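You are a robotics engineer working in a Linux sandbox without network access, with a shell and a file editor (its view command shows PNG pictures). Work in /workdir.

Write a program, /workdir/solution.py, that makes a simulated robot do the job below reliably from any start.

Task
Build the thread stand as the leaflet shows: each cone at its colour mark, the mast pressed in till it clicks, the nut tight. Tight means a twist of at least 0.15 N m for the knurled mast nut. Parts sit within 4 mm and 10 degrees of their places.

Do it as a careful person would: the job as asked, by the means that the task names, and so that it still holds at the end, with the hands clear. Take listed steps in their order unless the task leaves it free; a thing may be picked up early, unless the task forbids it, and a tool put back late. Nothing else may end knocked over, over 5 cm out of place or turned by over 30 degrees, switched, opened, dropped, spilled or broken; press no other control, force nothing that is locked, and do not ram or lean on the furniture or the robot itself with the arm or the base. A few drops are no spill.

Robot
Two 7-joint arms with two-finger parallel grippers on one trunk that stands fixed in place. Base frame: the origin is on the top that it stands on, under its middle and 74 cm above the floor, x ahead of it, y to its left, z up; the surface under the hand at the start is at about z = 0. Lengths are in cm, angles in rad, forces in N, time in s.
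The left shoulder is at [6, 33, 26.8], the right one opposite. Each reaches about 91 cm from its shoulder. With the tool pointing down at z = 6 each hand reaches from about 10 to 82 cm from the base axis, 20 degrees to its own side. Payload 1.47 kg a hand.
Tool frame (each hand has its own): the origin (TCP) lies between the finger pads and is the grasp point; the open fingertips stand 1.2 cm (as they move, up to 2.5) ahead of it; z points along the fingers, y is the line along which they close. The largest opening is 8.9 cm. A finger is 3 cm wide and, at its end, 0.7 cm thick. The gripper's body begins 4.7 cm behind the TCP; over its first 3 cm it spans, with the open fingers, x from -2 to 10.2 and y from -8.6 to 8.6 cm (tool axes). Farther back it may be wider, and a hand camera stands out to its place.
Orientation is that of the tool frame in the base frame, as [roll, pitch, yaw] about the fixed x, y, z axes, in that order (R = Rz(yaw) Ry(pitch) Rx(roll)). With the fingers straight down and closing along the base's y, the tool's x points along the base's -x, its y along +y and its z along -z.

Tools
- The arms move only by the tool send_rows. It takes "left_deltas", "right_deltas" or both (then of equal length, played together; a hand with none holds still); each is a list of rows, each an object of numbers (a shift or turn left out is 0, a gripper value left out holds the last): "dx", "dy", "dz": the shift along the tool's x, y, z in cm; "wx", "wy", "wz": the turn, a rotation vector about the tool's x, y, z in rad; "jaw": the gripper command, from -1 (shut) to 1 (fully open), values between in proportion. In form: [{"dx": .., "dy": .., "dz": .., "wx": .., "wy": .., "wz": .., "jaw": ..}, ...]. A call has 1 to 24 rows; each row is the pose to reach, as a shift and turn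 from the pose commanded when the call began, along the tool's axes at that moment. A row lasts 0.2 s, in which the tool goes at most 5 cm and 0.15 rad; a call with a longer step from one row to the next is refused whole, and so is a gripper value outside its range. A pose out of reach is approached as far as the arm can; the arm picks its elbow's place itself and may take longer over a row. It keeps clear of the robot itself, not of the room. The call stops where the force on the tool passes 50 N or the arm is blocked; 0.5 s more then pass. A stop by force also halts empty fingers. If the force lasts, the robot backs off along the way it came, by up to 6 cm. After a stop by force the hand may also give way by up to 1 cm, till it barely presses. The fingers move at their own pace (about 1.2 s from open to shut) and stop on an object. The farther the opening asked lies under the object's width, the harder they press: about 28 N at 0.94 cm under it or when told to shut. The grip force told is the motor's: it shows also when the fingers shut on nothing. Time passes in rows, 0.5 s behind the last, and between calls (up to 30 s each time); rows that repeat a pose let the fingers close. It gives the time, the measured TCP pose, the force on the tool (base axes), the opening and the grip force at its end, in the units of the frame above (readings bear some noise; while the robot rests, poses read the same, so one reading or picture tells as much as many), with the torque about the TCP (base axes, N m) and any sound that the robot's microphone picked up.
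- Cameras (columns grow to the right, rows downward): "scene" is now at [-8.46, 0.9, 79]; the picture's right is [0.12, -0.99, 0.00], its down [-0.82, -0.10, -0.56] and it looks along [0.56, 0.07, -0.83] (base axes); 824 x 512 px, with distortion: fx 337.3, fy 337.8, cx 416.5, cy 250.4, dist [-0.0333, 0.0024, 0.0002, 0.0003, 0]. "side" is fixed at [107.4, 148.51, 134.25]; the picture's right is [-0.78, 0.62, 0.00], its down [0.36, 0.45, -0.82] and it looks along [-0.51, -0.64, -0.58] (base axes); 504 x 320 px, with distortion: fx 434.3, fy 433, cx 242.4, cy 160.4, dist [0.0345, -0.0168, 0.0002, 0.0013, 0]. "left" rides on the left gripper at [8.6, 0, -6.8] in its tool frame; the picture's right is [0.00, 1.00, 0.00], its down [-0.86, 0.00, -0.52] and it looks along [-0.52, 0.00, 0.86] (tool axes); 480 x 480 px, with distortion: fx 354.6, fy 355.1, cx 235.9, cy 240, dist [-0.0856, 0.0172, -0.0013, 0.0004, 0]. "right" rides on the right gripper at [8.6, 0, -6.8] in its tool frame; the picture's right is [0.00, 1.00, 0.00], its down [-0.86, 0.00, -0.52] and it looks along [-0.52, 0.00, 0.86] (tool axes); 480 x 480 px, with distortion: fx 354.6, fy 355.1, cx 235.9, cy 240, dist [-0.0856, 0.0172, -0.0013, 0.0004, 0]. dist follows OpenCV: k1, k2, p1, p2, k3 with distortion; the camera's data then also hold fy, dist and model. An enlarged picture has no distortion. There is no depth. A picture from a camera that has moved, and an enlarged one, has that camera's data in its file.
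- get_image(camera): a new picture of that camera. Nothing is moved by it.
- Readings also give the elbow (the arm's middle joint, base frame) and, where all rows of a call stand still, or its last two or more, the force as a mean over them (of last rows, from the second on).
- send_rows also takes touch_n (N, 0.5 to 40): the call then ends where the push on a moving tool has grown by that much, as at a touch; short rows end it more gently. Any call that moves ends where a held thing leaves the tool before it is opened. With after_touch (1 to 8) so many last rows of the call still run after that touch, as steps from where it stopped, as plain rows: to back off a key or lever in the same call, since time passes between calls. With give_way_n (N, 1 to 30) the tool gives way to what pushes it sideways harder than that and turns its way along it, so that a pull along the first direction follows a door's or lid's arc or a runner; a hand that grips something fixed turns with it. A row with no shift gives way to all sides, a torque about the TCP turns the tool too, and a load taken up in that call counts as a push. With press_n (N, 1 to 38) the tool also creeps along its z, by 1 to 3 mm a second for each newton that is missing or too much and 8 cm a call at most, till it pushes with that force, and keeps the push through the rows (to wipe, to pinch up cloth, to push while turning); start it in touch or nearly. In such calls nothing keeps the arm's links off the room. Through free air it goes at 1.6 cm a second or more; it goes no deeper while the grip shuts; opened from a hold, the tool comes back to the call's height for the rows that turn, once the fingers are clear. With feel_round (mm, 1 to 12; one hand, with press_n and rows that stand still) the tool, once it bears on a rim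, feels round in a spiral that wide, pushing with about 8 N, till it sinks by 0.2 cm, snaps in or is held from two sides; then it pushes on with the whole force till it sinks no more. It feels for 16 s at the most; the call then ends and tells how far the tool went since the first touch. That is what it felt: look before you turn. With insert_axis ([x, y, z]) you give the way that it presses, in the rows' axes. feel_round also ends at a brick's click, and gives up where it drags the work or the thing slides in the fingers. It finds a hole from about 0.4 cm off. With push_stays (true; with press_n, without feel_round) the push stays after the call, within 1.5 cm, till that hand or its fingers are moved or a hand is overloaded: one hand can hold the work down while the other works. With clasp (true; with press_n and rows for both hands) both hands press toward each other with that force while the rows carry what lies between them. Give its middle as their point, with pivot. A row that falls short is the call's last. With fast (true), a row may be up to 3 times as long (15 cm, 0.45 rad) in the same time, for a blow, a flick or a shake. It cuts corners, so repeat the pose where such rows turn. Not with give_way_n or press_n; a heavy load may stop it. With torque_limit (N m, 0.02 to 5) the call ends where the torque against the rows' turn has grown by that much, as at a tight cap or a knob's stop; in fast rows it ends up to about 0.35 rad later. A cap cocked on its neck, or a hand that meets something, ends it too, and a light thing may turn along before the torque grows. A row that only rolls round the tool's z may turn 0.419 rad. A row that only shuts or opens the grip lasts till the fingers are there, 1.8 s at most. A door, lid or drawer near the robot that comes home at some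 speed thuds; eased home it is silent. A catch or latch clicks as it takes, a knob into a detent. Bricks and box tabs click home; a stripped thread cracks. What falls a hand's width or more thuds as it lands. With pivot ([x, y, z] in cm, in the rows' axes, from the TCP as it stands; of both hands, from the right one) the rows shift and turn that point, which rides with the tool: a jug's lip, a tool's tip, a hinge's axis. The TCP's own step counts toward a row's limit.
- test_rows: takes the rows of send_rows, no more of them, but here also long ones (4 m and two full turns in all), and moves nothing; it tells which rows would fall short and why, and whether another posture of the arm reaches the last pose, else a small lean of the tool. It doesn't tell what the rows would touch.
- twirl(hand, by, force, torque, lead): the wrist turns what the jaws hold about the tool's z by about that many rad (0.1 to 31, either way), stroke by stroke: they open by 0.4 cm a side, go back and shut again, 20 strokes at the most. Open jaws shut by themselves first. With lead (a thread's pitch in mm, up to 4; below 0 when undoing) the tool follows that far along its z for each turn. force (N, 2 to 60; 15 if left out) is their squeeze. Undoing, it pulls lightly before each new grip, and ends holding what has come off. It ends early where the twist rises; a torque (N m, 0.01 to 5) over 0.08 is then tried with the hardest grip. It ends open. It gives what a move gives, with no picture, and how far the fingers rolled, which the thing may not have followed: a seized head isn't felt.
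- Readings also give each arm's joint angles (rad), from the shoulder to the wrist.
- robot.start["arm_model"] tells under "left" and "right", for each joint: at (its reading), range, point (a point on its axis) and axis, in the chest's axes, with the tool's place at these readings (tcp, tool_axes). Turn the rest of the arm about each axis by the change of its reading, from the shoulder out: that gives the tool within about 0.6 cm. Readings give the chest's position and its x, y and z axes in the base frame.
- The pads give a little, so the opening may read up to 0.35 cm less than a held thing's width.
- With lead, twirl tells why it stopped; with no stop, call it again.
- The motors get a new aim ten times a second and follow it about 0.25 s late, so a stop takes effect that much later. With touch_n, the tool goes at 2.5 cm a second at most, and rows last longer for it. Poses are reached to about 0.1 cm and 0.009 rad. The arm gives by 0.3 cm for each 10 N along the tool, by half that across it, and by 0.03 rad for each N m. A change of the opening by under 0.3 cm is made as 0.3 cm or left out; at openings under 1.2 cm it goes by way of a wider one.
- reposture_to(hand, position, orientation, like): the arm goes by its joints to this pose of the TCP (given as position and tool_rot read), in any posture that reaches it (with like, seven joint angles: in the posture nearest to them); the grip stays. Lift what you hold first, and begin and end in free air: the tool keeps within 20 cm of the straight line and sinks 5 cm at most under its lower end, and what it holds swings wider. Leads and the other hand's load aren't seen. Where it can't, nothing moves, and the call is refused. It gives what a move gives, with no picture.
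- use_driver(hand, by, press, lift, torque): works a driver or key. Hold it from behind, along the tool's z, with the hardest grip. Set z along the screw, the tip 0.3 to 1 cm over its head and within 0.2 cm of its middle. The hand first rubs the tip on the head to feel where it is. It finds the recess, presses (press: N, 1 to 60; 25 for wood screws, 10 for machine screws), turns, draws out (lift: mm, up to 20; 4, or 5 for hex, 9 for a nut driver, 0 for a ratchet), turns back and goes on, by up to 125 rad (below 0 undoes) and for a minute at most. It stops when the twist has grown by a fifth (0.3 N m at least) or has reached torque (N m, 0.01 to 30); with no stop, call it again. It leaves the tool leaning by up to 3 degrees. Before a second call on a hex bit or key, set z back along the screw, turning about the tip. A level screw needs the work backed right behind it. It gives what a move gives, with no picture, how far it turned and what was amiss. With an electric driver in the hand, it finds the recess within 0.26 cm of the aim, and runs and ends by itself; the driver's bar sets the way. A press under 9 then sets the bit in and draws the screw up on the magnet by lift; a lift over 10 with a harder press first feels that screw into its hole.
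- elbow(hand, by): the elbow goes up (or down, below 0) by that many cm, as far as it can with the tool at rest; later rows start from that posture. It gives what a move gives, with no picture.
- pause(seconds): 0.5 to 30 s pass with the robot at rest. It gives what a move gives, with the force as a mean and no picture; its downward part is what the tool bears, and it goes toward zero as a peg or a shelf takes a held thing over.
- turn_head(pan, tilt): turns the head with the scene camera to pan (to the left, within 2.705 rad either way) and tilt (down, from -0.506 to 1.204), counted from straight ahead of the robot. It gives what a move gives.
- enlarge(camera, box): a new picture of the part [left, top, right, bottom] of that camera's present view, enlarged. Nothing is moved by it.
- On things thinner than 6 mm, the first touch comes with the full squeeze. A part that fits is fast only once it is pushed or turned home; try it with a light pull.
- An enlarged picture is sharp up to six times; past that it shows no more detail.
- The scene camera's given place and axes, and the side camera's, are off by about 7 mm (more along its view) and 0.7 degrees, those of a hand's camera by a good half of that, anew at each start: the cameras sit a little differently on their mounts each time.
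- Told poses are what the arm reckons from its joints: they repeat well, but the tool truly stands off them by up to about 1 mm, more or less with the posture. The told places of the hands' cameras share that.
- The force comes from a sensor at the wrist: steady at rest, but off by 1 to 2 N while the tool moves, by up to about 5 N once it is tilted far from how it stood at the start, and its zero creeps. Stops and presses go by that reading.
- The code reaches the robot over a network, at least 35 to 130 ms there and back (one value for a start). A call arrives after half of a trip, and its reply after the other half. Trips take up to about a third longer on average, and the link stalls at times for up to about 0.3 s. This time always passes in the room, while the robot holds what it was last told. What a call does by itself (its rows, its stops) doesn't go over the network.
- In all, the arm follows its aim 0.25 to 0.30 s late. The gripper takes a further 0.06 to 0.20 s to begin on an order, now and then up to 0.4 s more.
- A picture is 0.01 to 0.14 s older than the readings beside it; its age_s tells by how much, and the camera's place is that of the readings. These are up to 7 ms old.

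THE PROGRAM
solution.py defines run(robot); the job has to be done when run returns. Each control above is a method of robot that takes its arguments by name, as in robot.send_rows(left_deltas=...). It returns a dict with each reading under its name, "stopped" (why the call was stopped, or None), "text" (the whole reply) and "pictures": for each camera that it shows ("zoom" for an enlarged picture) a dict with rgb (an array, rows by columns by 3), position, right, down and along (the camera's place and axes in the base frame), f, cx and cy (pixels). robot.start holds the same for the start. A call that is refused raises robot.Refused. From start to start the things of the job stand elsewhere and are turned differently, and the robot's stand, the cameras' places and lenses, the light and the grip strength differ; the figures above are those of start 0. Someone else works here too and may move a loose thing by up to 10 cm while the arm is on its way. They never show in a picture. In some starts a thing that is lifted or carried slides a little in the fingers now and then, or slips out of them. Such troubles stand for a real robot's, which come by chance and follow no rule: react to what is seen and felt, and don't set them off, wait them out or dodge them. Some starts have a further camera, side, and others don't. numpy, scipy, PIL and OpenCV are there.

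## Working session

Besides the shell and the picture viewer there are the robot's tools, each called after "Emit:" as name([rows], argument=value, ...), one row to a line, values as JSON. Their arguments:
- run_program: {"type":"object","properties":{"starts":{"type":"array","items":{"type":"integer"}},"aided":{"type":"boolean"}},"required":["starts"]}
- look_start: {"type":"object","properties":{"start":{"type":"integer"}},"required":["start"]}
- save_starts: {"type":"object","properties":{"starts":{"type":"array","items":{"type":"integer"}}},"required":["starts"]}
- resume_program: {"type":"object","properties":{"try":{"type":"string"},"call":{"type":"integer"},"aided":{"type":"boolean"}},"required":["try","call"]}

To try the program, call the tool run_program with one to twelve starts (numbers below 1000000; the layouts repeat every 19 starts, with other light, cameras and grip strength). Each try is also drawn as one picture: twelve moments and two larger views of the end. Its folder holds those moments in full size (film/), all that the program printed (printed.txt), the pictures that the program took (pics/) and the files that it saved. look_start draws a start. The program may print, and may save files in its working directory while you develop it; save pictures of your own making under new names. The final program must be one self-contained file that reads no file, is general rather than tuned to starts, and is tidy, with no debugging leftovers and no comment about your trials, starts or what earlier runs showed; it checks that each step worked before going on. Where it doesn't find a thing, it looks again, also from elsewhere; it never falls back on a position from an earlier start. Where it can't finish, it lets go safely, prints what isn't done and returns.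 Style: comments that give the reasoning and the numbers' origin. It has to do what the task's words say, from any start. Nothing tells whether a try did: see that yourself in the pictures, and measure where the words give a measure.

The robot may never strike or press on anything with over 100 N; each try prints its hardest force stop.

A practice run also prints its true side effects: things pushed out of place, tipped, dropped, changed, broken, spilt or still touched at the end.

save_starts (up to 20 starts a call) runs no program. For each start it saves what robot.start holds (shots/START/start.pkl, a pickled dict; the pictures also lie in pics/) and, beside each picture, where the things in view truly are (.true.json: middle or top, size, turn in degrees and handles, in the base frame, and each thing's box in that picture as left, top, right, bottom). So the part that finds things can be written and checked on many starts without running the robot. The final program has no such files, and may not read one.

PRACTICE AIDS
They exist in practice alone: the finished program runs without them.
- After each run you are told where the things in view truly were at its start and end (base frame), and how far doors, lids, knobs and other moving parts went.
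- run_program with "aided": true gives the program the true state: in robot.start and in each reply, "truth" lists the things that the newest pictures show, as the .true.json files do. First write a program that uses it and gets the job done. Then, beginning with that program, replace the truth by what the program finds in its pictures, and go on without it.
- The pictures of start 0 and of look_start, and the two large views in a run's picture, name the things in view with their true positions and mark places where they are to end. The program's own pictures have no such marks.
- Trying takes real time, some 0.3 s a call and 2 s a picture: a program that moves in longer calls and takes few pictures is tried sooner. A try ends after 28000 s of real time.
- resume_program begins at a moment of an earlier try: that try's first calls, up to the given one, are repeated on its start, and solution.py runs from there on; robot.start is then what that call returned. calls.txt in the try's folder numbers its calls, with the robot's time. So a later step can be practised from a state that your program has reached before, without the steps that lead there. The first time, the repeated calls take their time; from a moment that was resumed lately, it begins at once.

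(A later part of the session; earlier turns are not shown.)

```bash
cd /workdir && cat src/e_hand.py src/f_find.py
```

```text
# ---------------------------------------------------------------------------
# Moving an arm and taking pictures.
# ---------------------------------------------------------------------------

FREE_AIR = 2.0         # gap kept in moves by the joints, whose path is known only roughly
# The robot's own fixed parts: the two shoulders' pillars and the head's pole.
FIXTURES = [Thing("pillar", pose((6, y, 0)), Shape(tubes=[Tube(0, 27, 6.5, 6.5, 0)])) for y in (33, -33)] \
    + [Thing("pole", pose((-4, 0, 0)), Shape(tubes=[Tube(0, 90, 8, 8, 0)]))]
# No loose part is taller than a pin in its cup. Hands and loads travel above
# that height everywhere, since a thing may have been moved unseen.
CLUTTER = Thing("clutter", pose((50, 0, 0)), Shape(boxes=[Box((44, 140, 10.3), (0, 0, 5.15))]))
CRUISE = 10.3 + FREE_AIR + 0.2


class Trouble(Exception):
    """A step went otherwise than planned; the text tells how."""


class Hand:
    def __init__(self, rig, name):
        self.rig, self.name = rig, name
        self.model = ArmModel(rig.last, name)
        self.mount = np.zeros(6)
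        self.camera = inverse(self.tool) @ View(rig.last["pictures"][name], self.mount).told
        self.held = None                 # what the fingers hold, posed in the tool frame
        # The arm follows the commanded pose in steps of 1 mm and 0.009 rad. Moves
        # are reckoned from that pose, since the readings would add their rounding.
        self.aim = self.tool

    @property
    def other(self):
        return next(hand for hand in self.rig.hands if hand is not self)

    def reading(self, what):
        return np.array(self.rig.last[f"{self.name}_{what}"], float)

    @property
    def tool(self):
        return pose(self.reading("position"), Rotation.from_euler("xyz", self.reading("tool_rot")).as_matrix())

    @property
    def joints(self):
        return self.reading("joint angles")

    @property
    def opening(self):
        return float(self.reading("gripper_width"))

    @property
    def load(self):
        """What the fingers hold, posed in the base frame."""
        return self.held.at(self.tool @ self.held.pose)

    def rough_balls(self):
        return np.vstack([self.model.links(self.joints)[1][0], carried(self.tool, ROUGH_GRIPPER)])

    def end_balls(self):
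        balls = gripper_balls(self.opening)
        if self.held is None:
            return balls
        points = apply(self.held.pose, self.held.shape.points)
        return np.vstack([balls, np.c_[points, np.full(len(points), 0.1)]])

    def clearance(self, joints, end_balls=None, other_arm=True):
        """For rows of joint angles, the gaps of the links' balls to the room
        and to the robot itself and, for a travel, those of gripper and load."""
        tools, links = self.model.links(joints)
        things = self.rig.obstacles()
        if end_balls is not None:
            things += [CLUTTER] + ([self.other.load] if self.other.held else [])
        body = np.concatenate([links, carried(tools, ROUGH_GRIPPER)], 1)
        # The balls run from the shoulder (0 to 5) over the forearm (to 14) and
        # the wrist (from 17) to the gripper (the last eight).
        found = [gaps(links, things), gaps(body[:, 6:], FIXTURES, -np.inf),
                 gaps_between(body[:, 17:], body[:, :6]), gaps_between(body[:, -7:], body[:, 6:15])]
        if other_arm:
            found.append(gaps_between(body, self.other.rough_balls()) - 2)
        if end_balls is not None:
            ends = carried(tools, end_balls)
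            found += [gaps(ends, things + FIXTURES), gaps_between(ends[:, ::3], body[:, :13])]
        return np.concatenate(found, 1)

    def limit_shoulder(self):
        """The shoulder's housing bulges toward the leaflet and may not get past
        its corner, so the first joint's range is made to end there."""
        swing = np.zeros((80, 7))
        swing[:, 0] = np.linspace(self.joints[0], self.model.limits[0, 0], 80)
        blocked = gaps(self.model.links(swing)[1][:, :3], self.rig.obstacles()).min(1) < FREE_AIR
        if blocked.any():
            self.model.limits[0, 0] = swing[blocked.argmax(), 0] - 0.1

    def posture(self, tools):
        """The easiest way to hold the tool at these poses one after the other
        without a change of posture: its cost, and the joints for each pose."""
        families = []
        for tool in tools:
            found = self.model.postures(tool)
            found = found[self.model.strain(found) < 8]
            if not len(found):
                return np.inf, None
            families.append(found)
        chains, cost = [families[0]], self.model.strain(families[0])
        for family in families[1:]:
            apart = np.linalg.norm(chains[0][:, None] - family, axis=2)
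            chains.append(family[apart.argmin(1)])
            cost = np.maximum(cost, self.model.strain(chains[-1])) + 4 * np.maximum(apart.min(1) - 0.6, 0) ** 2
        cost = cost + 0.05 * np.linalg.norm(chains[-1] - self.joints, axis=1)
        order = np.argsort(cost)
        for some in (order[:1], order[1::4]):
            if len(some):
                picked = np.stack([chain[some] for chain in chains], 1)
                gap = self.clearance(picked.reshape(-1, 7), other_arm=False).reshape(len(some), -1).min(1)
                total = np.where(gap > FREE_AIR + 0.2, cost[some] + 0.3 * np.maximum(4 - gap, 0) ** 2, np.inf)
                if total.min() <= cost[some].min() + 0.1:
                    break
        return total.min(), picked[total.argmin()]

    def route(self, goal):
        """Postures that lead to the goal through free air. Where the straight
        way in the joints is blocked, the shortest chain over raised and
        scattered postures is sought, testing only the links that it needs."""
        start, ends = self.joints, self.end_balls()
        # What is close at either end may stay nearly as close on the way.
        need = np.minimum(FREE_AIR, self.clearance([start, goal], ends).min(0) - 0.2)

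        def passable(a, b):
            steps = int(abs(b - a).sum() / 0.03) + 3
            return (self.clearance(np.linspace(a, b, steps), ends) >= need).all()

        if passable(start, goal):
            return [goal]
        nodes = [start, goal]
        for q in (start, goal, (start + goal) / 2):
            for rise in (5, 11, 20):
                found = self.model.postures(shifted(self.model.links(q)[0][0], rise * UP))
                if len(found):
                    nodes.append(found[np.linalg.norm(found - q, axis=1).argmin()])
        dice = np.random.default_rng(0)
        for spread in (0.3, 0.6, 1.0):
            scattered = start + dice.random((150, 1)) * (goal - start) + dice.normal(0, spread, (150, 7))
            scattered = scattered[self.model.strain(scattered) < 8]
            nodes += list(scattered[self.clearance(scattered, ends).min(1) > FREE_AIR][:25])
            lengths = np.linalg.norm(np.array(nodes)[:, None] - nodes, axis=2) + 0.2
            tested = set()
            for _ in range(150):
                before = dijkstra(lengths, indices=0, return_predecessors=True)[1]
                if before[1] < 0:
                    break
                chain = [1]
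                while chain[0] != 0:
                    chain.insert(0, before[chain[0]])
                for a, b in zip(chain, chain[1:]):
                    if (a, b) not in tested and not passable(nodes[a], nodes[b]):
                        lengths[a, b] = lengths[b, a] = 0
                        break
                    tested.add((a, b))
                else:
                    return [nodes[i] for i in chain[1:]]
        raise Trouble(f"the {self.name} arm has no free way")

    def travel(self, goal):
        """Go through free air to a posture. The robot keeps the tool within
        20 cm of the straight line and 5 cm under its lower end, so each leg is
        cut till it stays well inside that and is followed as it was planned."""
        legs = self.route(goal)
        while legs:
            places = self.model.links(np.linspace(self.joints, legs[0], 15))[0][:, :3, 3]
            stray = np.linalg.norm(places - np.linspace(places[0], places[-1], 15), axis=1).max()
            if stray > 12 or places[:, 2].min() < places[[0, -1], 2].min() - 3:
                legs.insert(0, (self.joints + legs[0]) / 2)
                continue
            q = legs.pop(0)
            tool = self.model.links(q)[0][0]
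            try:
                reply = self.rig.call("reposture_to", hand=self.name, position=tool[:3, 3].tolist(), like=q.tolist(),
                                      orientation=Rotation.from_matrix(tool[:3, :3]).as_euler("xyz").tolist())
            except self.rig.robot.Refused as refusal:
                raise Trouble(f"the {self.name} arm's move was refused: {refusal}") from None
            self.aim = tool
            self.check_aim()
            if reply["stopped"]:
                raise Trouble(f"the {self.name} arm was stopped on its way: {reply['stopped']}")

    def check_aim(self):
        """A stop or a press leaves the commanded pose unknown; it is then taken from the readings."""
        off = untwist(inverse(self.aim) @ self.tool)
        if np.linalg.norm(off[:3]) > 0.17 or np.linalg.norm(off[3:]) > 0.013:
            note("   aim reset", 10 * off[:3], 1000 * off[3:])  #DEV
            self.aim = self.tool

    def send(self, steps, opening=None, **options):
        """One call of send_rows; steps are shifts and turns in the tool frame."""
        rows = [dict(zip(("dx", "dy", "dz", "wx", "wy", "wz"), map(float, step))) for step in steps]
        if opening is not None:
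            rows[0]["jaw"] = float(np.clip(2 * opening / FULL_OPENING - 1, -1, 1))
        reply, way = self.rig.call("send_rows", **{f"{self.name}_deltas": rows}, **options), np.array(steps[-1])
        if reply["stopped"]:
            way *= np.clip(undo(self.aim, self.tool[:3, 3]) @ way[:3] / (way[:3] @ way[:3] + 1e-9), 0, 1)
        self.aim = self.aim @ twist(way)
        self.check_aim()
        return reply

    def move(self, goal, pace=2.5, **options):
        """Go straight to a tool pose, by pace cm a row. Gives why the move was
        stopped, or None."""
        way = untwist(inverse(self.aim) @ goal)
        if not np.linalg.norm(way[:3]) < 30:
            raise Trouble("a straight move that long was not planned")
        for count in range(int(max(np.linalg.norm(way[:3]) / pace, np.linalg.norm(way[3:]) / 0.1)) + 1, 0, -24):
            way = untwist(inverse(self.aim) @ goal)
            stopped = self.send([way * (i + 1) / count for i in range(min(count, 24))], **options)["stopped"]
            if stopped:
                return stopped
        return None

    def rise(self, by, pace, **options):
        """Go straight up, or down where by is below 0."""
        return self.move(shifted(self.aim, by * UP), pace, **options)

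    def set_opening(self, opening):
        self.send([np.zeros(6)], opening)

    def look(self, points=None):
        """A picture of this hand's camera, enlarged round the points if given."""
        return self.rig.look(self.name, self.mount, points)

    def view_from(self, target, distance, earlier=()):
        """Bring the camera to where it sees the target from that distance: an
        easy posture, with a line of sight and a roll unlike the earlier views'."""
        options = []
        for heading, lean in itertools.product(np.arange(12) * TAU / 12, (0.0, 0.3, 0.55, 0.85)):
            turn = spin(2, heading) @ spin(1, -lean) @ DOWN @ spin(2, np.pi / 2)
            tool = pose(target - distance * turn[:, 2], turn) @ inverse(self.camera)
            if gaps(carried(tool, self.end_balls()), self.rig.obstacles() + [CLUTTER]).min() < FREE_AIR + 0.2:
                continue
            cost, chain = self.posture([tool])
            for view in earlier:
                cost += 3 * np.exp(-(angle_between(turn[:, 2], view.eye[:3, 2]) / 0.45) ** 2)
                cost += 2 * np.exp(-(angle_between(turn[:, 0], view.eye[:3, 0]) / 0.9) ** 2)
            if np.isfinite(cost) and self.clearance(chain).min() > FREE_AIR:
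                options.append((cost + 2 * (lean - 0.4) ** 2, chain[0]))
        for _, joints in sorted(options, key=lambda option: option[0])[:4]:
            try:
                return self.travel(joints)
            except Trouble as trouble:
                print(trouble)
        raise Trouble(f"the {self.name} camera can't be brought to look there")

    def park(self):
        """Out to its own side, clear of the other arm and the scene camera's view."""
        place = np.array([26, 60 * np.sign(self.model.shoulder[1]), 36])
        if np.linalg.norm(self.tool[:3, 3] - place) > 1:
            plans = [self.posture([pose(place, spin(2, a) @ DOWN)]) for a in np.arange(8) * TAU / 8]
            self.travel(min(plans, key=lambda plan: plan[0])[1][0])


class Rig:
    """The robot, its newest readings, and the things known to be around it."""

    def __init__(self, robot):
        self.robot, self.last = robot, robot.start
        self.hands = [Hand(self, name) for name in ("left", "right")]
        self.scene_mount = np.zeros(6)
        self.things = []
        self.at_rest = True

    def obstacles(self):
        return list(self.things)

    def replace(self, old, new):
        self.things[self.things.index(old)] = new
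        return new

    @contextmanager
    def supposing(self, old, new):
        """For planning: the things as they would be with one of them moved."""
        self.replace(old, new)
        try:
            yield
        finally:
            self.replace(new, old)

    def call(self, name, **arguments):
        reply = getattr(self.robot, name)(**arguments)
        if "time_s" in reply:
            self.last, self.at_rest = reply, name == "pause"
        return reply

    def view(self, camera, picture, mount):
        """A picture with whatever of the robot may hide things in it."""
        view, balls = View(picture, mount, [t for t in self.things if t.kind == "leaflet"]), []
        for hand in self.hands:
            gripper = gripper_balls(hand.opening) + [0, 0, 0, 0.12]
            if hand.name == camera:
                balls.append(carried(hand.tool, gripper[gripper[:, 2] > -5]))
                # The hand is steered by the tool's readings, so its camera is placed by them too.
                view.told[:3, 3] = hand.tool[:3, 3] - view.told[:3, :3] @ inverse(hand.camera)[:3, 3]
            else:
                balls += [carried(hand.tool, gripper), hand.model.links(hand.joints)[1][0]]
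        view.balls = np.vstack(balls)
        return view

    def look(self, camera, mount, points=None):
        if not self.at_rest:
            # The arm still creeps by half a millimetre just after a move.
            self.call("pause", seconds=0.6)
        if points is not None:
            whole = self.unenlarged(camera, mount)
            pixels, size = whole.project(points), np.array(whole.rgb.shape[1::-1])
            low, high = np.clip(pixels.min(0), 0, size), np.clip(pixels.max(0), 0, size)
            # Enlarging shows more detail up to six times, and keeps the picture's shape.
            half = size * max(((high - low) / size).max(), 1 / 6) / 2
            if half[0] < 0.45 * size[0]:
                middle = np.clip((low + high) / 2, half, size - half)
                box = np.r_[middle - half, middle + half].round().astype(int).tolist()
                return self.view(camera, self.call("enlarge", camera=camera, box=box)["pictures"]["zoom"], mount)
        return self.view(camera, self.call("get_image", camera=camera)["pictures"][camera], mount)

    def unenlarged(self, camera, mount):
        """The camera as it stands now, for aiming an enlargement."""
        view = View(self.robot.start["pictures"][camera], mount)
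        for hand in self.hands:
            if hand.name == camera:
                view.told = hand.tool @ hand.camera
        return view


# ---------------------------------------------------------------------------
# Finding things without knowing where they are.
# ---------------------------------------------------------------------------

BEARERS = ("board", "base", "rest")       # what a loose part may lie on
SURE = 0.5             # edge support of a right fit is 0.5 to 0.9, of a wrong one under 0.42


def lies(kind):
    """The turns in which a thing of this kind can come to rest."""
    def headings(count, whole=TAU):
        return spin(2, np.arange(count) * whole / count)

    upright, over, on_side = np.eye(3)[None], spin(0, [np.pi]), spin(0, np.pi / 2)
    if kind == "base":
        return headings(90)
    if kind == "mast":
        return np.concatenate([headings(72) @ on_side, headings(72) @ spin(1, np.pi / 2)])
    if kind == "guide":
        return np.concatenate([headings(48, np.pi), headings(48, np.pi) @ over, headings(96) @ on_side])
    if kind == "saucer":         # it may hang over a board's edge
        return np.concatenate([upright, over, headings(8) @ spin(0, 0.33), headings(8) @ spin(0, 2.8)])
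    if kind == "pin":
        return np.concatenate([upright, headings(24, np.pi) @ on_side])
    if kind == "nut":
        return np.concatenate([upright, over, headings(16) @ on_side, headings(8) @ spin(0, 0.8)])
    return np.concatenate([upright, over, headings(20) @ spin(0, 1.65), headings(20) @ spin(0, 1.42)])


def ground_height(places, known, inset=0.0):
    """The height of the table, or of what lies flat on it, at these places."""
    height = np.zeros(places.shape[:-1])
    for thing in known:
        if thing.kind in BEARERS:
            own, (size, centre) = undo(thing.pose, places), thing.shape.boxes[0]
            inside = (abs(own[..., :2]) < np.divide(size[:2], 2) - inset).all(-1)
            height = np.maximum(height, inside * (thing.pose[2, 3] + centre[2] + size[2] / 2))
    return height


def settled(thing, known):
    """The thing laid exactly on what bears it: pictures tell a height to 2 mm
    only, and a lean to 3 degrees."""
    middle, turn = thing.middle, thing.pose[:3, :3]
    level = UP * np.sign(thing.axis[2])
    if angle_between(thing.axis, level) < 0.05:
        turn = least_turn(thing.axis, level) @ turn
    place = pose(middle - turn @ thing.shape.middle, turn)
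    points = apply(place, np.vstack([thing.shape.points, thing.shape.hull, thing.shape.fixed_edges[:, :3]]))
    gap = (points[:, 2] - ground_height(points, known, 0.15)).min()
    return thing.at(shifted(place, -gap * UP)) if abs(gap) < 0.45 else thing


def near(thing, things, gap=14.0):
    """The others that may hide part of a thing or touch it."""
    return [other for other in things if other is not thing and other.kind != "leaflet"
            and np.linalg.norm(other.middle - thing.middle) < gap + other.shape.radius + thing.shape.radius / 2]


def hiders(thing, things):
    return [other for other in near(thing, things) if other.kind not in ("board", "rest")]


def colouring(thing, views, others=()):
    """The share of a thing that has its colour in the pictures."""
    core = apply(thing.pose, thing.shape.core)
    values = [sample(view.likeness(thing.shape.colour), view.project(core[seen]))
              for view in views for seen in [view.shows(core, others)] if seen.any()]
    return float(np.concatenate(values).mean()) if values else 0.0


def evidence(thing, views, others):
    """For choosing between two fits at one place. It counts the edges that are
    borne out, since a saucer taken for upside down explains fewer, but as well."""
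    return sum((support(thing, [view], others)[0] - 0.4) * len(view.edges(thing, others)) for view in views)


def search(kind, views, known, count=1, around=None):
    """Up to count things of a kind that are not known yet, anywhere or within
    a circle (x, y, radius). Colour tells where to try, each lie of the shape is
    laid down there, and the edges decide."""
    shape, turns, known = SHAPES[kind], lies(kind), list(known)
    step = max(0.35, shape.radius / 16)
    seeds = table_grid(step)
    if around is not None:
        seeds = seeds[np.linalg.norm(seeds[:, :2] - around[:2], axis=1) < around[2]]
    seeds[:, 2] = ground_height(seeds, known) + 1.0
    solid = [thing for thing in known if thing.kind not in BEARERS]
    inside, hits, masks = [], [], []
    for view in views:
        mask, scale = view.likeness(shape.colour), view.scale(view.ground(view.centre, 0)[0])
        inside.append(view.inside(view.project(seeds)))
        hits.append(inside[-1] & (sample(maximum_filter(mask, int(1.6 * scale) + 1), view.project(seeds)) > 0.6))
        # A patch much wider than the thing is something else.
        width = int(scale * (6 + 2 * np.median(np.ptp(shape.hull, axis=0))))
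        masks.append(mask * (1 - 0.7 * cv2.blur(mask, (width, width))))

    # Places where many of the pictures have the colour nearby.
    seeds = seeds[np.sum(hits, 0) >= np.maximum(0.4 * np.sum(inside, 0), 1)]
    if len(seeds):
        seeds = seeds[gaps(np.c_[seeds, np.zeros(len(seeds))], known, -np.inf) > 0.2]
    shown = np.array([view.shows(seeds, solid) for view in views])
    seeds, shown = seeds[shown.any(0)], shown[:, shown.any(0)]
    if not len(seeds):
        return []

    middles, colour = np.tile(seeds, (len(turns), 1, 1)), np.zeros((len(turns), len(seeds)))
    for i, turn in enumerate(turns):
        feet = (shape.points - shape.middle) @ turn.T
        feet = feet[feet[:, 2] < feet[:, 2].min() + 1.5]
        feet = feet[np.argsort(feet[:, 2])[::len(feet) // 40 + 1]]
        middles[i, :, 2] = (ground_height(seeds[:, None] + 0.8 * feet, known) - feet[:, 2]).max(1)
        core = middles[i, :, None] + (shape.core - shape.middle) @ turn.T
        for view, mask, seen in zip(views, masks, shown):
            if seen.any():
                colour[i, seen] += sample(mask, view.project(core[seen])).mean(1)
    colour /= shown.sum(0)
    # Tried last are places that only one picture shows, and those on the base,
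    # which has some parts' colours.
    on_base = abs(seeds[:, 2] - 1 - BASE_TOP) < 0.2
    priority, need = (1 - 0.5 / shown.sum(0)) * (1 - 0.5 * on_base), SURE + 0.2 + 0.15 * on_base

    found = []
    for _ in range(count + 14):
        best = ((colour.max(0) > 0.2) * colour.max(0) * priority).argmax()
        if len(found) == count or colour[:, best].max() <= 0.2:
            break
        close = np.linalg.norm(seeds[:, :2] - seeds[best, :2], axis=1) < 1.3 + 0.2 * shape.radius
        here = [view for view in views if view.inside(view.project(seeds[close])).any()]
        guesses = []
        for i in np.argsort(-colour[:, close].max(1))[:45]:
            some = np.flatnonzero(close)[np.argsort(-colour[i, close])[:25]]
            guess = Thing(kind, pose(middles[i, some[0]] - turns[i] @ shape.middle, turns[i]))
            shifts, score = middles[i, some] - guess.middle, 0.5 * colour[i, some]
            for view in here:
                edges = shape.edges(undo(guess.pose, view.eye[:3, 3]))
                edges = edges[::len(edges) // 80 + 1]
                at = view.project(apply(guess.pose, edges[:, :3]) + shifts[:, None])
                spread = 0.4 * step * view.scale(guess.middle)
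                score += view.agreement(at, view.outline(guess.pose, edges)[1], spread).mean(1) / len(here)
            guesses.append((score.max(), guess.at(shifted(guess.pose, shifts[score.argmax()]))))
        colour[:, close] = 0
        fits = []
        for _, guess in sorted(guesses, key=lambda pair: -pair[0])[:5]:
            others = hiders(guess, known)
            sigma = [1, 1, 0, 0, 0, 0.05] if kind == "base" else [0.5, 0.5, 0.3, 0.15, 0.15, 0.15]
            fit = refine(guess, here, sigma, others, step * np.array([1.2, 0.8, 0.5, 0.3]))
            edges, colours = support(fit, here, others)[0], colouring(fit, here, others)
            if edges < 0.22 and not fits:
                break
            # It has to rest on something, and can't share its place with another thing.
            if (edges + 0.3 * colours > need[best] and abs(gaps(specks(fit), near(fit, known)).min()) < 0.6
                    and all(np.linalg.norm(fit.middle - other.middle) > 1 for other in others)):
                fits.append(fit)
        if fits:
            thing = max(fits, key=lambda fit: evidence(fit, here, hiders(fit, known)))
            found.append(thing)
            known.append(thing)
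            colour[:, np.linalg.norm(seeds[:, :2] - thing.middle[:2], axis=1) < 0.7 * shape.radius] = 0
    return found


def find_leaflet(view):
    """The leaflet leans back by 30 degrees before the robot, facing the work."""
    guesses = [slide(Thing("leaflet", pose((27, 0, 0.3), spin(2, np.pi / 2 + yaw) @ spin(0, -0.53))), view, 9)
               for yaw in np.arange(-0.24, 0.25, 0.02)]
    best = refine(max(guesses, key=lambda guess: support(guess, [view])[0]), [view], [1, 1, 0, 0, 0, 0.03],
                  reaches=(0.6, 0.4, 0.3))
    return best if support(best, [view])[0] > 0.4 else None


def find_board(views, side):
    """The board on the left (side 1) or right (-1). Its frame barely shows
    against the table, so it is found by the rim of its felt, in a plan of the
    table drawn from the pictures."""
    cell = 0.2
    places = np.stack(np.meshgrid(np.arange(*TABLE[0], cell), side * np.arange(-8, TABLE[1][1], cell), BOARD_TOP), -1)
    flat, felt, count = places.reshape(-1, 3), 0, 1e-3
    for view in views:
        seen = view.inside(view.project(flat))
        # What stands on the rim is neither felt nor wood, and so counts for nothing.
        felt = felt + seen * sample(view.likeness("felt") - view.likeness("wood"), view.project(flat))
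        count = count + seen
    plan = (felt / count).reshape(places.shape[:2]).astype(np.float32)
    around = np.stack(np.meshgrid(cell * np.arange(-100, 101), side * cell * np.arange(-100, 101), 0), -1)[:, :, 0]
    guesses = []
    for turn in spin(2, np.arange(-0.8, 0.8, 0.025)):
        beyond = (abs(around @ turn)[..., :2] - np.divide(FELT, 2)).max(-1)
        rims = [-beyond * np.exp(-(beyond / width) ** 2) for width in (0.5, 2.5)]
        pattern = sum(rim / abs(rim).sum() for rim in rims) + 0.3 * (beyond < 0) / (beyond < 0).sum()
        score = cv2.filter2D(plan, -1, pattern.astype(np.float32), borderType=cv2.BORDER_CONSTANT)
        guesses.append((score.max(), Thing("board", pose(flat[score.argmax()] * [1, 1, 0], turn))))
    score, board = max(guesses, key=lambda guess: guess[0])
    return refine(board, views, [0.2, 0.2, 0, 0, 0, 0.02], reaches=(0.25, 0.2, 0.15)) if score > 0.8 else None


def furnishings(board, views):
    """The four pin cups or the two rests that stand on a board."""
    sets = [[Thing(kind, board.pose @ pose(turn=spin(2, half)) @ pose(place)) for place in places]
            for kind, places in (("cup", CUP_PLACES), ("rest", REST_PLACES)) for half in (0, np.pi)]
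    return max(sets, key=lambda things: np.mean([colouring(t, views) + support(t, views)[0] for t in things]))


def calibrate(sightings, mount_sigma, thing_sigma=np.zeros(6)):
    """Find the error of a camera's mount from things of known shape. Each
    sighting is a view, a thing, and the pose in which the view seems to show
    it. The things may move together by thing_sigma; that move is given back."""
    mount, sigma = sightings[0][0].mount, np.r_[mount_sigma, thing_sigma] + 1e-6
    frame = pose(sightings[0][1].middle)
    pixels = [view.project(apply(seeming, thing.shape.hull)) for view, thing, seeming in sightings]

    def place(x, k):
        return sightings[k][0].told @ twist(x[:6]), about(frame, x[6:]) @ sightings[k][1].pose

    def misses(x):
        off = [view.project(apply(where, thing.shape.hull), eye) - pixels[k]
               for k, (view, thing, _) in enumerate(sightings) for eye, where in [place(x, k)]]
        return np.r_[np.ravel(np.vstack(off)) / 3, x / sigma]

    x = least_squares(misses, np.zeros(12), x_scale=sigma, loss="soft_l1").x
    x = fit_edges([(view, thing, ()) for view, thing, _ in sightings], place, sigma, (0.2, 0.12, 0.08, 0.08), x)
    mount[:] = x[:6]
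    return about(frame, x[6:])


def sight(thing, view):
    """The sighting of a thing by a camera that may still be 2 cm off, or None."""
    seen = refine(slide(thing, view, 3.0), [view], [0.5, 0.5, 0.5, 0.02, 0.02, 0.03], (), (0.5, 0.3, 0.15))
    edges, share = support(seen, [view])
    return (view, thing, seen.pose) if edges > SURE and share > 0.4 else None
```

```bash
cd /workdir && cat src/g_plan.py src/h_track.py src/i_job.py
```

```text
# ---------------------------------------------------------------------------
# Choosing grasps. A hand always comes straight down to a grasp or a seat and
# leaves straight up, so a lying part is stood up by a grasp that leans.
# ---------------------------------------------------------------------------

Grasp = namedtuple("Grasp", "cost tool width")            # tool is posed in the part's frame
Stop = namedtuple("Stop", "cost part tool hover joints")       # joints hold the tool at hover
Plan = namedtuple("Plan", "cost hand grasp pick seats")

# For each part: the stretch of its z that the pads may hold, and the heights
# on it that they aim at.
HOLDS = {
    "pin": ((0, 9), (7.3, 4.5)),
    "saucer": ((0, 1.2), (0.75,)),
    "holder": ((0, 3.4), (1.7, 2.5)),
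    **{colour: ((0.72, 7.5), (5.2, 3.8)) for colour in CONE_COLOURS},
    "mast": ((0, 16.5), (14.5, 12.5, 8.5)),
    "guide": ((0, 1.0), (0.35,)),
    "nut": ((0.8, 1.9), (1.15, 1.4, 0.95)),
}
# Points of a pad (across it, back from the tip) that may meet such a height.
# Those near a corner let a leaning finger hold what lies close to the table.
PAD_POINTS = ((0, 1.4), (0, 0.85), (0, 0.55), (0, 0.33), (0.7, 0.6), (-0.7, 0.6), (-1.05, 0.7))
LEAST_PLAY = 0.8       # the open jaws exceed a part's width by this much at least


@lru_cache(maxsize=None)
def grasps(kind):
    """Grasps that close square to the part's z, at every lean about the line
    along which they close."""
    shape, ((low, high), heights), found = SHAPES[kind], HOLDS[kind], []
    levels, across = np.arange(low + 0.025, high, 0.05), np.arange(0, 3, 0.02)
    for facing in spin(2, [0, np.pi / 2] if kind == "mast" else [0]):
        solid = shape.distance(levels[:, None, None] * UP + across[:, None] * facing[:, 1]) <= 0.005
        widths = 2 * (solid * across).max(1)
        for lean, height, (x, back) in itertools.product(np.arange(-11, 13) * np.pi / 12, heights, PAD_POINTS):
            turn = facing @ spin(1, lean) @ DOWN
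            # How deep inside the 3 by 4 cm pad each level of the part lies.
            on_pad = (levels - height)[:, None] * turn[2] + [x, 0, -back]
            inside = np.minimum(np.minimum(1.55 - abs(on_pad[:, 0]), -0.1 - on_pad[:, 2]), 4.1 + on_pad[:, 2])
            width = widths[inside > 0].max()
            tool = pose(height * UP - turn @ [x, 0, finger_reach(width) - back], turn)
            hold = min(0.05 * np.clip(inside, 0, 0.6).sum(), 1.2)
            if gaps(carried(tool, gripper_balls(width + LEAST_PLAY)), [Thing(kind, pose())], -np.inf).min() > 0.25:
                found.append(Grasp(0.5 / (hold + 0.05) + 0.1 * heights.index(height), tool, width))
    return found


def alike(thing):
    """Turns about its z that leave a part looking the same. For a round part
    that lies, one of them puts its y level."""
    if thing.shape.boxes:
        return np.array([pose(turn=spin(2, angle)) for angle in (0, np.pi)])
    level = np.arctan2(thing.pose[2, 1], thing.pose[2, 0]) if abs(thing.axis[2]) < 0.999 else 0.0
    return np.array([pose(turn=spin(2, level + angle)) for angle in np.arange(24) * TAU / 24])


def lean_cost(tools):
    """An upright hand is the most exact and sees best; a level one costs 2."""
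    lean = np.arccos(np.clip(-tools[..., 2, 2], -1, 1))
    return np.where(lean < 1.6, 0.8 * lean ** 2, np.inf)


def room(tools, opening, things, floor=-np.inf, rises=(0, 0.7, 1.5, 3, 4.5, 6, 8)):
    """For each tool pose, the gripper's least gap on its way straight up."""
    balls = carried(tools, gripper_balls(opening))
    return np.min([gaps(balls + [0, 0, rise, 0], things, floor).min(-1) for rise in rises], 0)


def best_stop(hand, part, grasp, limit=np.inf, steady=False):
    """Of all alike ways to hold a part with this grasp where it is, the one
    with the most room and the easiest posture, or if steady, with little turn
    from how the hand stands; None if it costs over the limit."""
    flat = [thing for thing in hand.rig.things if thing.kind in BEARERS]
    solid = [thing for thing in hand.rig.things if thing.kind not in BEARERS and thing is not part]
    tools, wide = part.pose @ alike(part) @ grasp.tool, grasp.width + LEAST_PLAY
    cost = lean_cost(tools)
    if steady:
        cost = cost + Rotation.from_matrix(hand.tool[:3, :3].T @ tools[:, :3, :3]).magnitude()
    else:
        # With the hand's camera on the far side, the fingers leave the scene
        # camera a free view, and the two see the part from opposite sides.
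        cost = cost + 0.25 * (1 - tools[:, :3, 0] @ unit(part.middle * [1, 1, 0]))
    # Heights are known best, so the fingers may come closest to what bears the
    # part. They reach farthest when shut.
    for least, ample, way in ((0.12, 0.25, (grasp.width, flat, 0, [0])), (0.12, 0.25, (wide, flat, 0, [0])),
                              (0.15, 0.9, (wide, solid))):
        tools, cost = tools[cost < limit], cost[cost < limit]
        if not len(tools):
            return None
        gap = room(tools, *way)
        cost = cost + np.where(gap < least, np.inf, np.clip((ample - gap) / (ample - least), 0, 1) ** 2)

    best = None
    for i in np.argsort(cost):
        if cost[i] >= limit:
            break
        lowest = min((carried(tools[i], gripper_balls(wide)) @ [0, 0, 1, -1]).min(), specks(part)[:, 2].min())
        hover = shifted(tools[i], max(CRUISE - lowest, 5.0) * UP)
        strain, chain = hand.posture([tools[i], between(tools[i], hover, 0.5), hover])
        if cost[i] + 0.4 * strain < limit:
            best = Stop(cost[i] + 0.4 * strain, part, tools[i], hover, chain[-1])
            limit = best.cost - 0.05
    return best


def best_seat(hand, seats, grasp, limit=np.inf):
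    """The best stop for letting go at any of the seats (extra cost, part)."""
    best = None
    for extra, seat in seats:
        stop = best_stop(hand, seat, grasp, limit - extra)
        if stop is not None:
            best = stop._replace(cost=stop.cost + extra)
            limit = best.cost
    return best


def plan_carry(hands, part, seats, picks, from_above=False):
    """The cheapest way to take a part and set it at one of the seats without a
    new grasp, or None. picks keeps what was worked out for taking this part."""
    options = []
    for number, grasp in enumerate(grasps(part.kind)):
        leans = [lean_cost(thing.pose @ alike(thing) @ grasp.tool).min() for thing in (part, seats[0][1])]
        if not (from_above and leans[1] > 0.001):
            options.append((grasp.cost + sum(leans), number, grasp))
    best, limit = None, 8.0
    for bound, number, grasp in sorted(options):
        # Postures always cost something, and a slightly better plan isn't worth the search.
        if bound + 0.4 > limit:
            break
        for hand in hands:
            if (hand, number) not in picks:
                picks[hand, number] = best_stop(hand, part, grasp)
            pick = picks[hand, number]
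            seat = pick and best_seat(hand, seats, grasp, limit - grasp.cost - pick.cost)
            if seat:
                limit = grasp.cost + pick.cost + seat.cost
                best = Plan(limit, hand, grasp, pick, seats)
    return best


def free_spots(part, things):
    """Level places with room all round, in easy reach of both arms first."""
    others = [thing for thing in things if thing is not part]
    places = table_grid(1.5)
    places = places[(places[:, 0] > 33) & (places[:, 0] < 63) & (abs(places[:, 1]) < 55)]
    heights = ground_height(places[:, None] + (part.shape.radius + 1.5) * AROUND, others)
    places[:, 2] = heights.max(1)
    places = places[(np.ptp(heights, axis=1) < 0.1) & (places[:, 2] < BOARD_TOP + 0.1)]
    space = np.min([thing.distance(places + 1.5 * UP) for thing in others if thing.kind != "board"], 0)
    merit = np.minimum(space, 9) - 0.07 * abs(places[:, 1]) - 0.15 * abs(places[:, 0] - 47)
    merit[space < part.shape.radius + 1.5] = -np.inf
    spots = []
    while len(spots) < 4 and np.isfinite(merit).any():
        spots.append(places[merit.argmax()])
        merit[np.linalg.norm(places - spots[-1], axis=1) < 9] = -np.inf
    return spots


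def resting_seats(part, spot, standing):
    """The part standing at a spot, or lying there in several headings."""
    taper = next(((t.r0 - t.r1) / (t.z1 - t.z0) for t in part.shape.tubes[:1]), 0.0)
    turns = [np.eye(3)] if standing else spin(2, np.arange(8) * TAU / 8) @ spin(0, np.pi / 2 + taper)
    if part.kind == "guide":
        turns = spin(2, np.arange(4) * np.pi / 4)
    seats = []
    for turn in turns:
        place = pose(spot - turn @ part.shape.middle, turn)
        seats.append((0.0, part.at(shifted(place, (spot[2] - apply(place, part.shape.hull)[:, 2].min()) * UP))))
    return seats


def plan_part(rig, part, seats, from_above=False, detours=2):
    """The next carry that brings a part toward its seat. Where no single grasp
    will do, the part is first set down at a free spot, standing or on its side.
    One that lies upside down may need both."""
    picks = {}
    plan = plan_carry(rig.hands, part, seats, picks, from_above)
    lies_at_rest = [True] * (part.kind not in ("pin", "mast")) + [False] * (part.kind not in ("saucer", "guide"))
    for further in range(detours):
        for spot, standing in itertools.product(free_spots(part, rig.things), lies_at_rest):
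            for rest in resting_seats(part, spot, standing):
                if plan is not None:
                    return plan
                plan = plan_carry(rig.hands, part, [rest], picks)
                with rig.supposing(part, rest[1]):
                    plan = plan and plan_part(rig, rest[1], seats, from_above, further) and plan
    return plan


# ---------------------------------------------------------------------------
# Keeping track of where things are.
# ---------------------------------------------------------------------------

PARTS = {**dict.fromkeys(CONE_COLOURS, 1), "saucer": 4, "holder": 4, "guide": 1, "mast": 1, "nut": 1, "pin": 4}
# The stated errors of the cameras' places (cm) and axes (rad).
HAND_MOUNT, SCENE_MOUNT = np.repeat([0.4, 0.008], 3), np.array([0.7, 0.7, 1.0, 0.012, 0.012, 0.012])


def corners(centre, half):
    return centre + np.array(list(itertools.product((-1, 1), repeat=3))) * half


def overview(rig):
    """The table in three enlarged pictures, with both arms out of the way."""
    for hand in rig.hands:
        hand.park()
    return [rig.look("scene", rig.scene_mount, corners((48.5, y, 4), (21.5, 28, 4))) for y in (40, 0, -40)]


def close_ups(hand, targets, half=None):
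    """Pictures of a hand's camera from several sides; targets are (place, distance)."""
    hand.other.park()
    views = []
    for target, distance in targets:
        try:
            hand.view_from(np.array(target, float), distance, views)
        except Trouble as trouble:
            print(trouble)
        else:
            views.append(hand.look(None if half is None else corners(target, half)))
    return views


def survey(rig):
    """Find the leaflet, the base, the boards and the parts, and on the way
    calibrate all three cameras on the base. Gives the base."""
    leaflet = find_leaflet(rig.view("scene", rig.robot.start["pictures"]["scene"], rig.scene_mount))
    rig.things = [leaflet]
    for hand in rig.hands:
        hand.limit_shoulder()
    wide = overview(rig)
    seeming = search("base", wide, [])[0]
    base = seeming.at(shifted(seeming.pose, -seeming.pose[2, 3] * UP))
    calibrate([(view, base, seeming.pose) for view in wide if support(base, [view])[1] > 0.3], SCENE_MOUNT)
    places, boards, close = [], [], []
    for hand, side in zip(rig.hands, (1, -1)):
        rough = find_board(wide, side)
        views = close_ups(hand, [(rough.middle + (ahead, 0, 1), distance) for ahead, distance in ((0, 38), (-5, 32), (5, 32))])
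        sightings = [sight(base, view) for view in close_ups(hand, [(base.middle, d) for d in (35, 26, 35, 26, 30)], (11, 11, 0))]
        places.append(calibrate([s for s in sightings if s], HAND_MOUNT, [1.5, 1.5, 0, 0.002, 0.002, 0.05]) @ base.pose)
        boards.append((find_board(views, side), rough.pose))
        close += views
    pairs = [(base.at(between(*places, 0.5)), base.pose)] + boards
    calibrate([(view, thing, seems) for view in wide for thing, seems in pairs if support(thing, [view])[1] > 0.3], SCENE_MOUNT)
    views = wide + close
    rig.things += [thing for thing, _ in pairs]
    for board, _ in boards:
        rig.things += furnishings(board, views)
    for cup in [thing for thing in rig.things if thing.kind == "cup"]:
        rig.things.append(refine(Thing("pin", cup.pose), views, [0.1, 0.1, 0, 0.02, 0.02, 0], [cup]))
    for kind, count in PARTS.items():
        if kind != "pin":
            rig.things += [settled(thing, rig.things) for thing in search(kind, views, rig.things, count)]
    return pairs[0][0]


def spot(part, view, things):
    """The part fitted anew to one picture from near by, or None if it isn't
    about where it was. What bears it gives the depth that one picture lacks."""
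    others = hiders(part, things)
    seen = refine(slide(part, view, 0.8, others), [view], [0.3, 0.3, 0.05, 0.04, 0.04, 0.1], others, (0.2, 0.12, 0.08))
    seen = refine(settled(seen, things), [view], [0.3, 0.3, 0, 0, 0, 0.1], others, (0.08, 0.05))
    edges, colours = support(seen, [view], others)[0], colouring(seen, [view], others)
    note("spot", part.kind, seen.middle, seen.middle - part.middle, "sup %.2f col %.2f" % (edges, colours), draw=([view], [seen], others))  #DEV
    return seen if edges + 0.3 * colours > SURE else None


def gauge(hand, stand, target, entry):
    """Measure how the held part sits in the fingers and where the stand is,
    with the lean of the pin or mast (target) that the part goes on. The hand's
    camera and the scene camera see both from two sides at once, so the errors
    of the arm and of the cameras' places drop out of the distance between them."""
    rig, load, base = hand.rig, hand.load, stand[0]
    points = np.vstack([apply(load.pose, load.shape.hull), corners(entry, 2.5)])
    if target is not base:
        points = np.vstack([points, apply(target.pose, target.shape.hull)])
    views = [hand.look(points), rig.look("scene", rig.scene_mount, points)]
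    things = [load, base] + [target] * (target is not base)
    others = [[t for t in hiders(thing, rig.things + [load])] for thing in things]
    grip = hand.tool @ pose((0, 0, 1.2))

    def moves(x):
        whole = about(base.pose, x[6:12])
        return about(grip, x[:6]), whole, whole @ about(target.pose, np.r_[0, 0, 0, x[12:14], 0])

    def place(x, k):
        which, thing = divmod(k, len(things))
        return shifted(eyes[which], -which * x[14:]), moves(x)[thing] @ things[thing].pose

    x, eyes = np.zeros(17), [view.eye for view in views]
    x[6:9] = best_shift([(views[0], base, others[1])], 0.6)[0] @ base.pose[:3, :3]
    x[14:] = best_shift([(views[1], thing.at(move @ thing.pose), hidden) for thing, move, hidden in zip(things, moves(x), others)],
                        0.5, eyes[1][:3, :2].T)[0]
    sigma = np.r_[0.15, 0.08, 0.15, 0.02, 0.04, 0.01, 0.3, 0.3, 0.08, 0, 0, 0.01, 0.03, 0.03, 0.3, 0.3, 0.3]
    x = fit_edges([(view, thing, hidden) for view in views for thing, hidden in zip(things, others)], place, sigma,
                  (0.25, 0.15, 0.1, 0.06, 0.05), x)
    slip, whole, lean = moves(x)
    hand.held.pose = inverse(hand.tool) @ slip @ load.pose
    load.pose = slip @ load.pose
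    for thing in stand:
        thing.pose = (lean if thing is target and thing is not base else whole) @ thing.pose
    views[1].told = shifted(views[1].told, -x[14:])
    found = [[support(thing, [view], hidden) for thing, hidden in zip(things, others)] for view in views]
    note("gauge load", x[:3] * 10, np.degrees(x[3:6]), "base", x[6:9] * 10, "%.2f" % np.degrees(x[11]), "lean", np.degrees(x[12:14]), "scene", x[14:] * 10, "sup", np.ravel(found), draw=(views, things, [t for t in stand if t not in things]))  #DEV
    return found


# ---------------------------------------------------------------------------
# The job.
# ---------------------------------------------------------------------------

# A step puts a part at a place in the base's frame, on what an earlier step fitted or on the base.
Step = namedtuple("Step", "kind place on")
PIN_FOOT, MAST_FOOT = 0.8, 0.7
STEPS = [Step("pin", (x, ROW_Y, PIN_FOOT), None) for x in STATIONS] \
    + [Step(kind, (x, ROW_Y, z), i) for kind, z in (("saucer", BASE_TOP), ("holder", BASE_TOP + 0.25)) for i, x in enumerate(STATIONS)] \
    + [Step(kind, (x, ROW_Y, BASE_TOP + 0.25), i) for i, (kind, x) in enumerate(zip(CONE_COLOURS, STATIONS))] \
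    + [Step("mast", (0, ROW_Y, MAST_FOOT), None), Step("guide", (0, ROW_Y, MAST_FOOT + 16.5), 16),
       Step("nut", (0, ROW_Y, MAST_FOOT + 17.5), 16)]


class Job:
    def __init__(self, robot):
        self.rig = Rig(robot)
        self.stand = []          # the base, then the parts fitted so far

    def loose(self, kind):
        return [thing for thing in self.rig.things if thing.kind == kind and thing not in self.stand]

    def seats(self, step):
        seat = Thing(step.kind, self.stand[0].pose @ pose(step.place))
        shortfalls = ((0, 0), (0.4, 0.15), (0.8, 0.3), (1.3, 0.6)) if step.kind in ("saucer", "holder") else ((0, 0),)
        return [(cost, seat.at(shifted(seat.pose, short * UP))) for short, cost in shortfalls]

    def take(self, plan):
        rig, hand, part, grasp, stop = self.rig, plan.hand, plan.pick.part, plan.grasp, plan.pick
        hand.other.park()
        hand.set_opening(grasp.width + LEAST_PLAY)
        hand.travel(stop.joints)
        seen = spot(part, hand.look(corners(part.middle, 1.0) if 0 else np.vstack([corners(p, 1.5) for p in apply(part.pose, part.shape.hull)])), rig.things)
        if seen is None:
            raise Trouble("not there")
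        part.pose = seen.pose
        stop = best_stop(hand, part, grasp, steady=True)
        hand.move(stop.hover)
        stopped = hand.move(stop.tool, 0.5, touch_n=6)
        if stopped:
            raise Trouble(stopped)
        hand.set_opening(max(grasp.width - 1.0, 0))
        note("grip", hand.opening, "for", grasp.width, "off", 10 * (hand.tool[:3, 3] - stop.tool[:3, 3]))  #DEV
        # The fingers centre the part between them.
        hand.held = part.at(shifted(inverse(grasp.tool), undo(hand.tool, stop.tool[:3, 3]) * [1, 0, 1]))
        rig.things.remove(part)
        hand.rise(2, 0.4)
        hand.move(stop.hover, 1.5)

    def tool_for(self, hand, place):
        """The tool pose that brings the held part to a pose, or to a like one."""
        load = hand.load
        if load.shape.boxes:
            turn = max((place @ alike(load))[:, :3, :3], key=lambda turn: turn[:, 0] @ load.pose[:3, 0])
        else:
            turn = least_turn(load.axis, place[:3, 2]) @ load.pose[:3, :3]
        return pose(place[:3, 3], turn) @ inverse(hand.held.pose)

    def let_go(self, hand, hover):
        part = hand.load
        hand.set_opening(hand.opening + LEAST_PLAY + 0.2)
        hand.held = None
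        self.rig.things.append(part)
        hand.rise(2, 0.5)
        hand.rise(hover[2, 3] - hand.aim[2, 3], 1.5)
        return part

    def fetch(self, step):
        rig = self.rig
        while True:
            seats = self.seats(step)
            plan = plan_part(rig, self.loose(step.kind)[0], seats, step.kind == "nut")
            note("plan", step.kind, plan.hand.name, "cost %.1f" % plan.cost, "direct" if plan.seats is seats else "detour", untwist(plan.grasp.tool))  #DEV
            self.take(plan)
            hand = plan.hand
            stop = best_seat(hand, plan.seats, plan.grasp._replace(tool=inverse(hand.held.pose)))
            hand.travel(stop.joints)
            if plan.seats is seats:
                return hand, stop
            hand.move(shifted(stop.tool, 0.6 * UP), 0.5, touch_n=5)
            hand.move(shifted(stop.tool, -0.2 * UP), 0.08, touch_n=2)
            self.let_go(hand, stop.hover)
```

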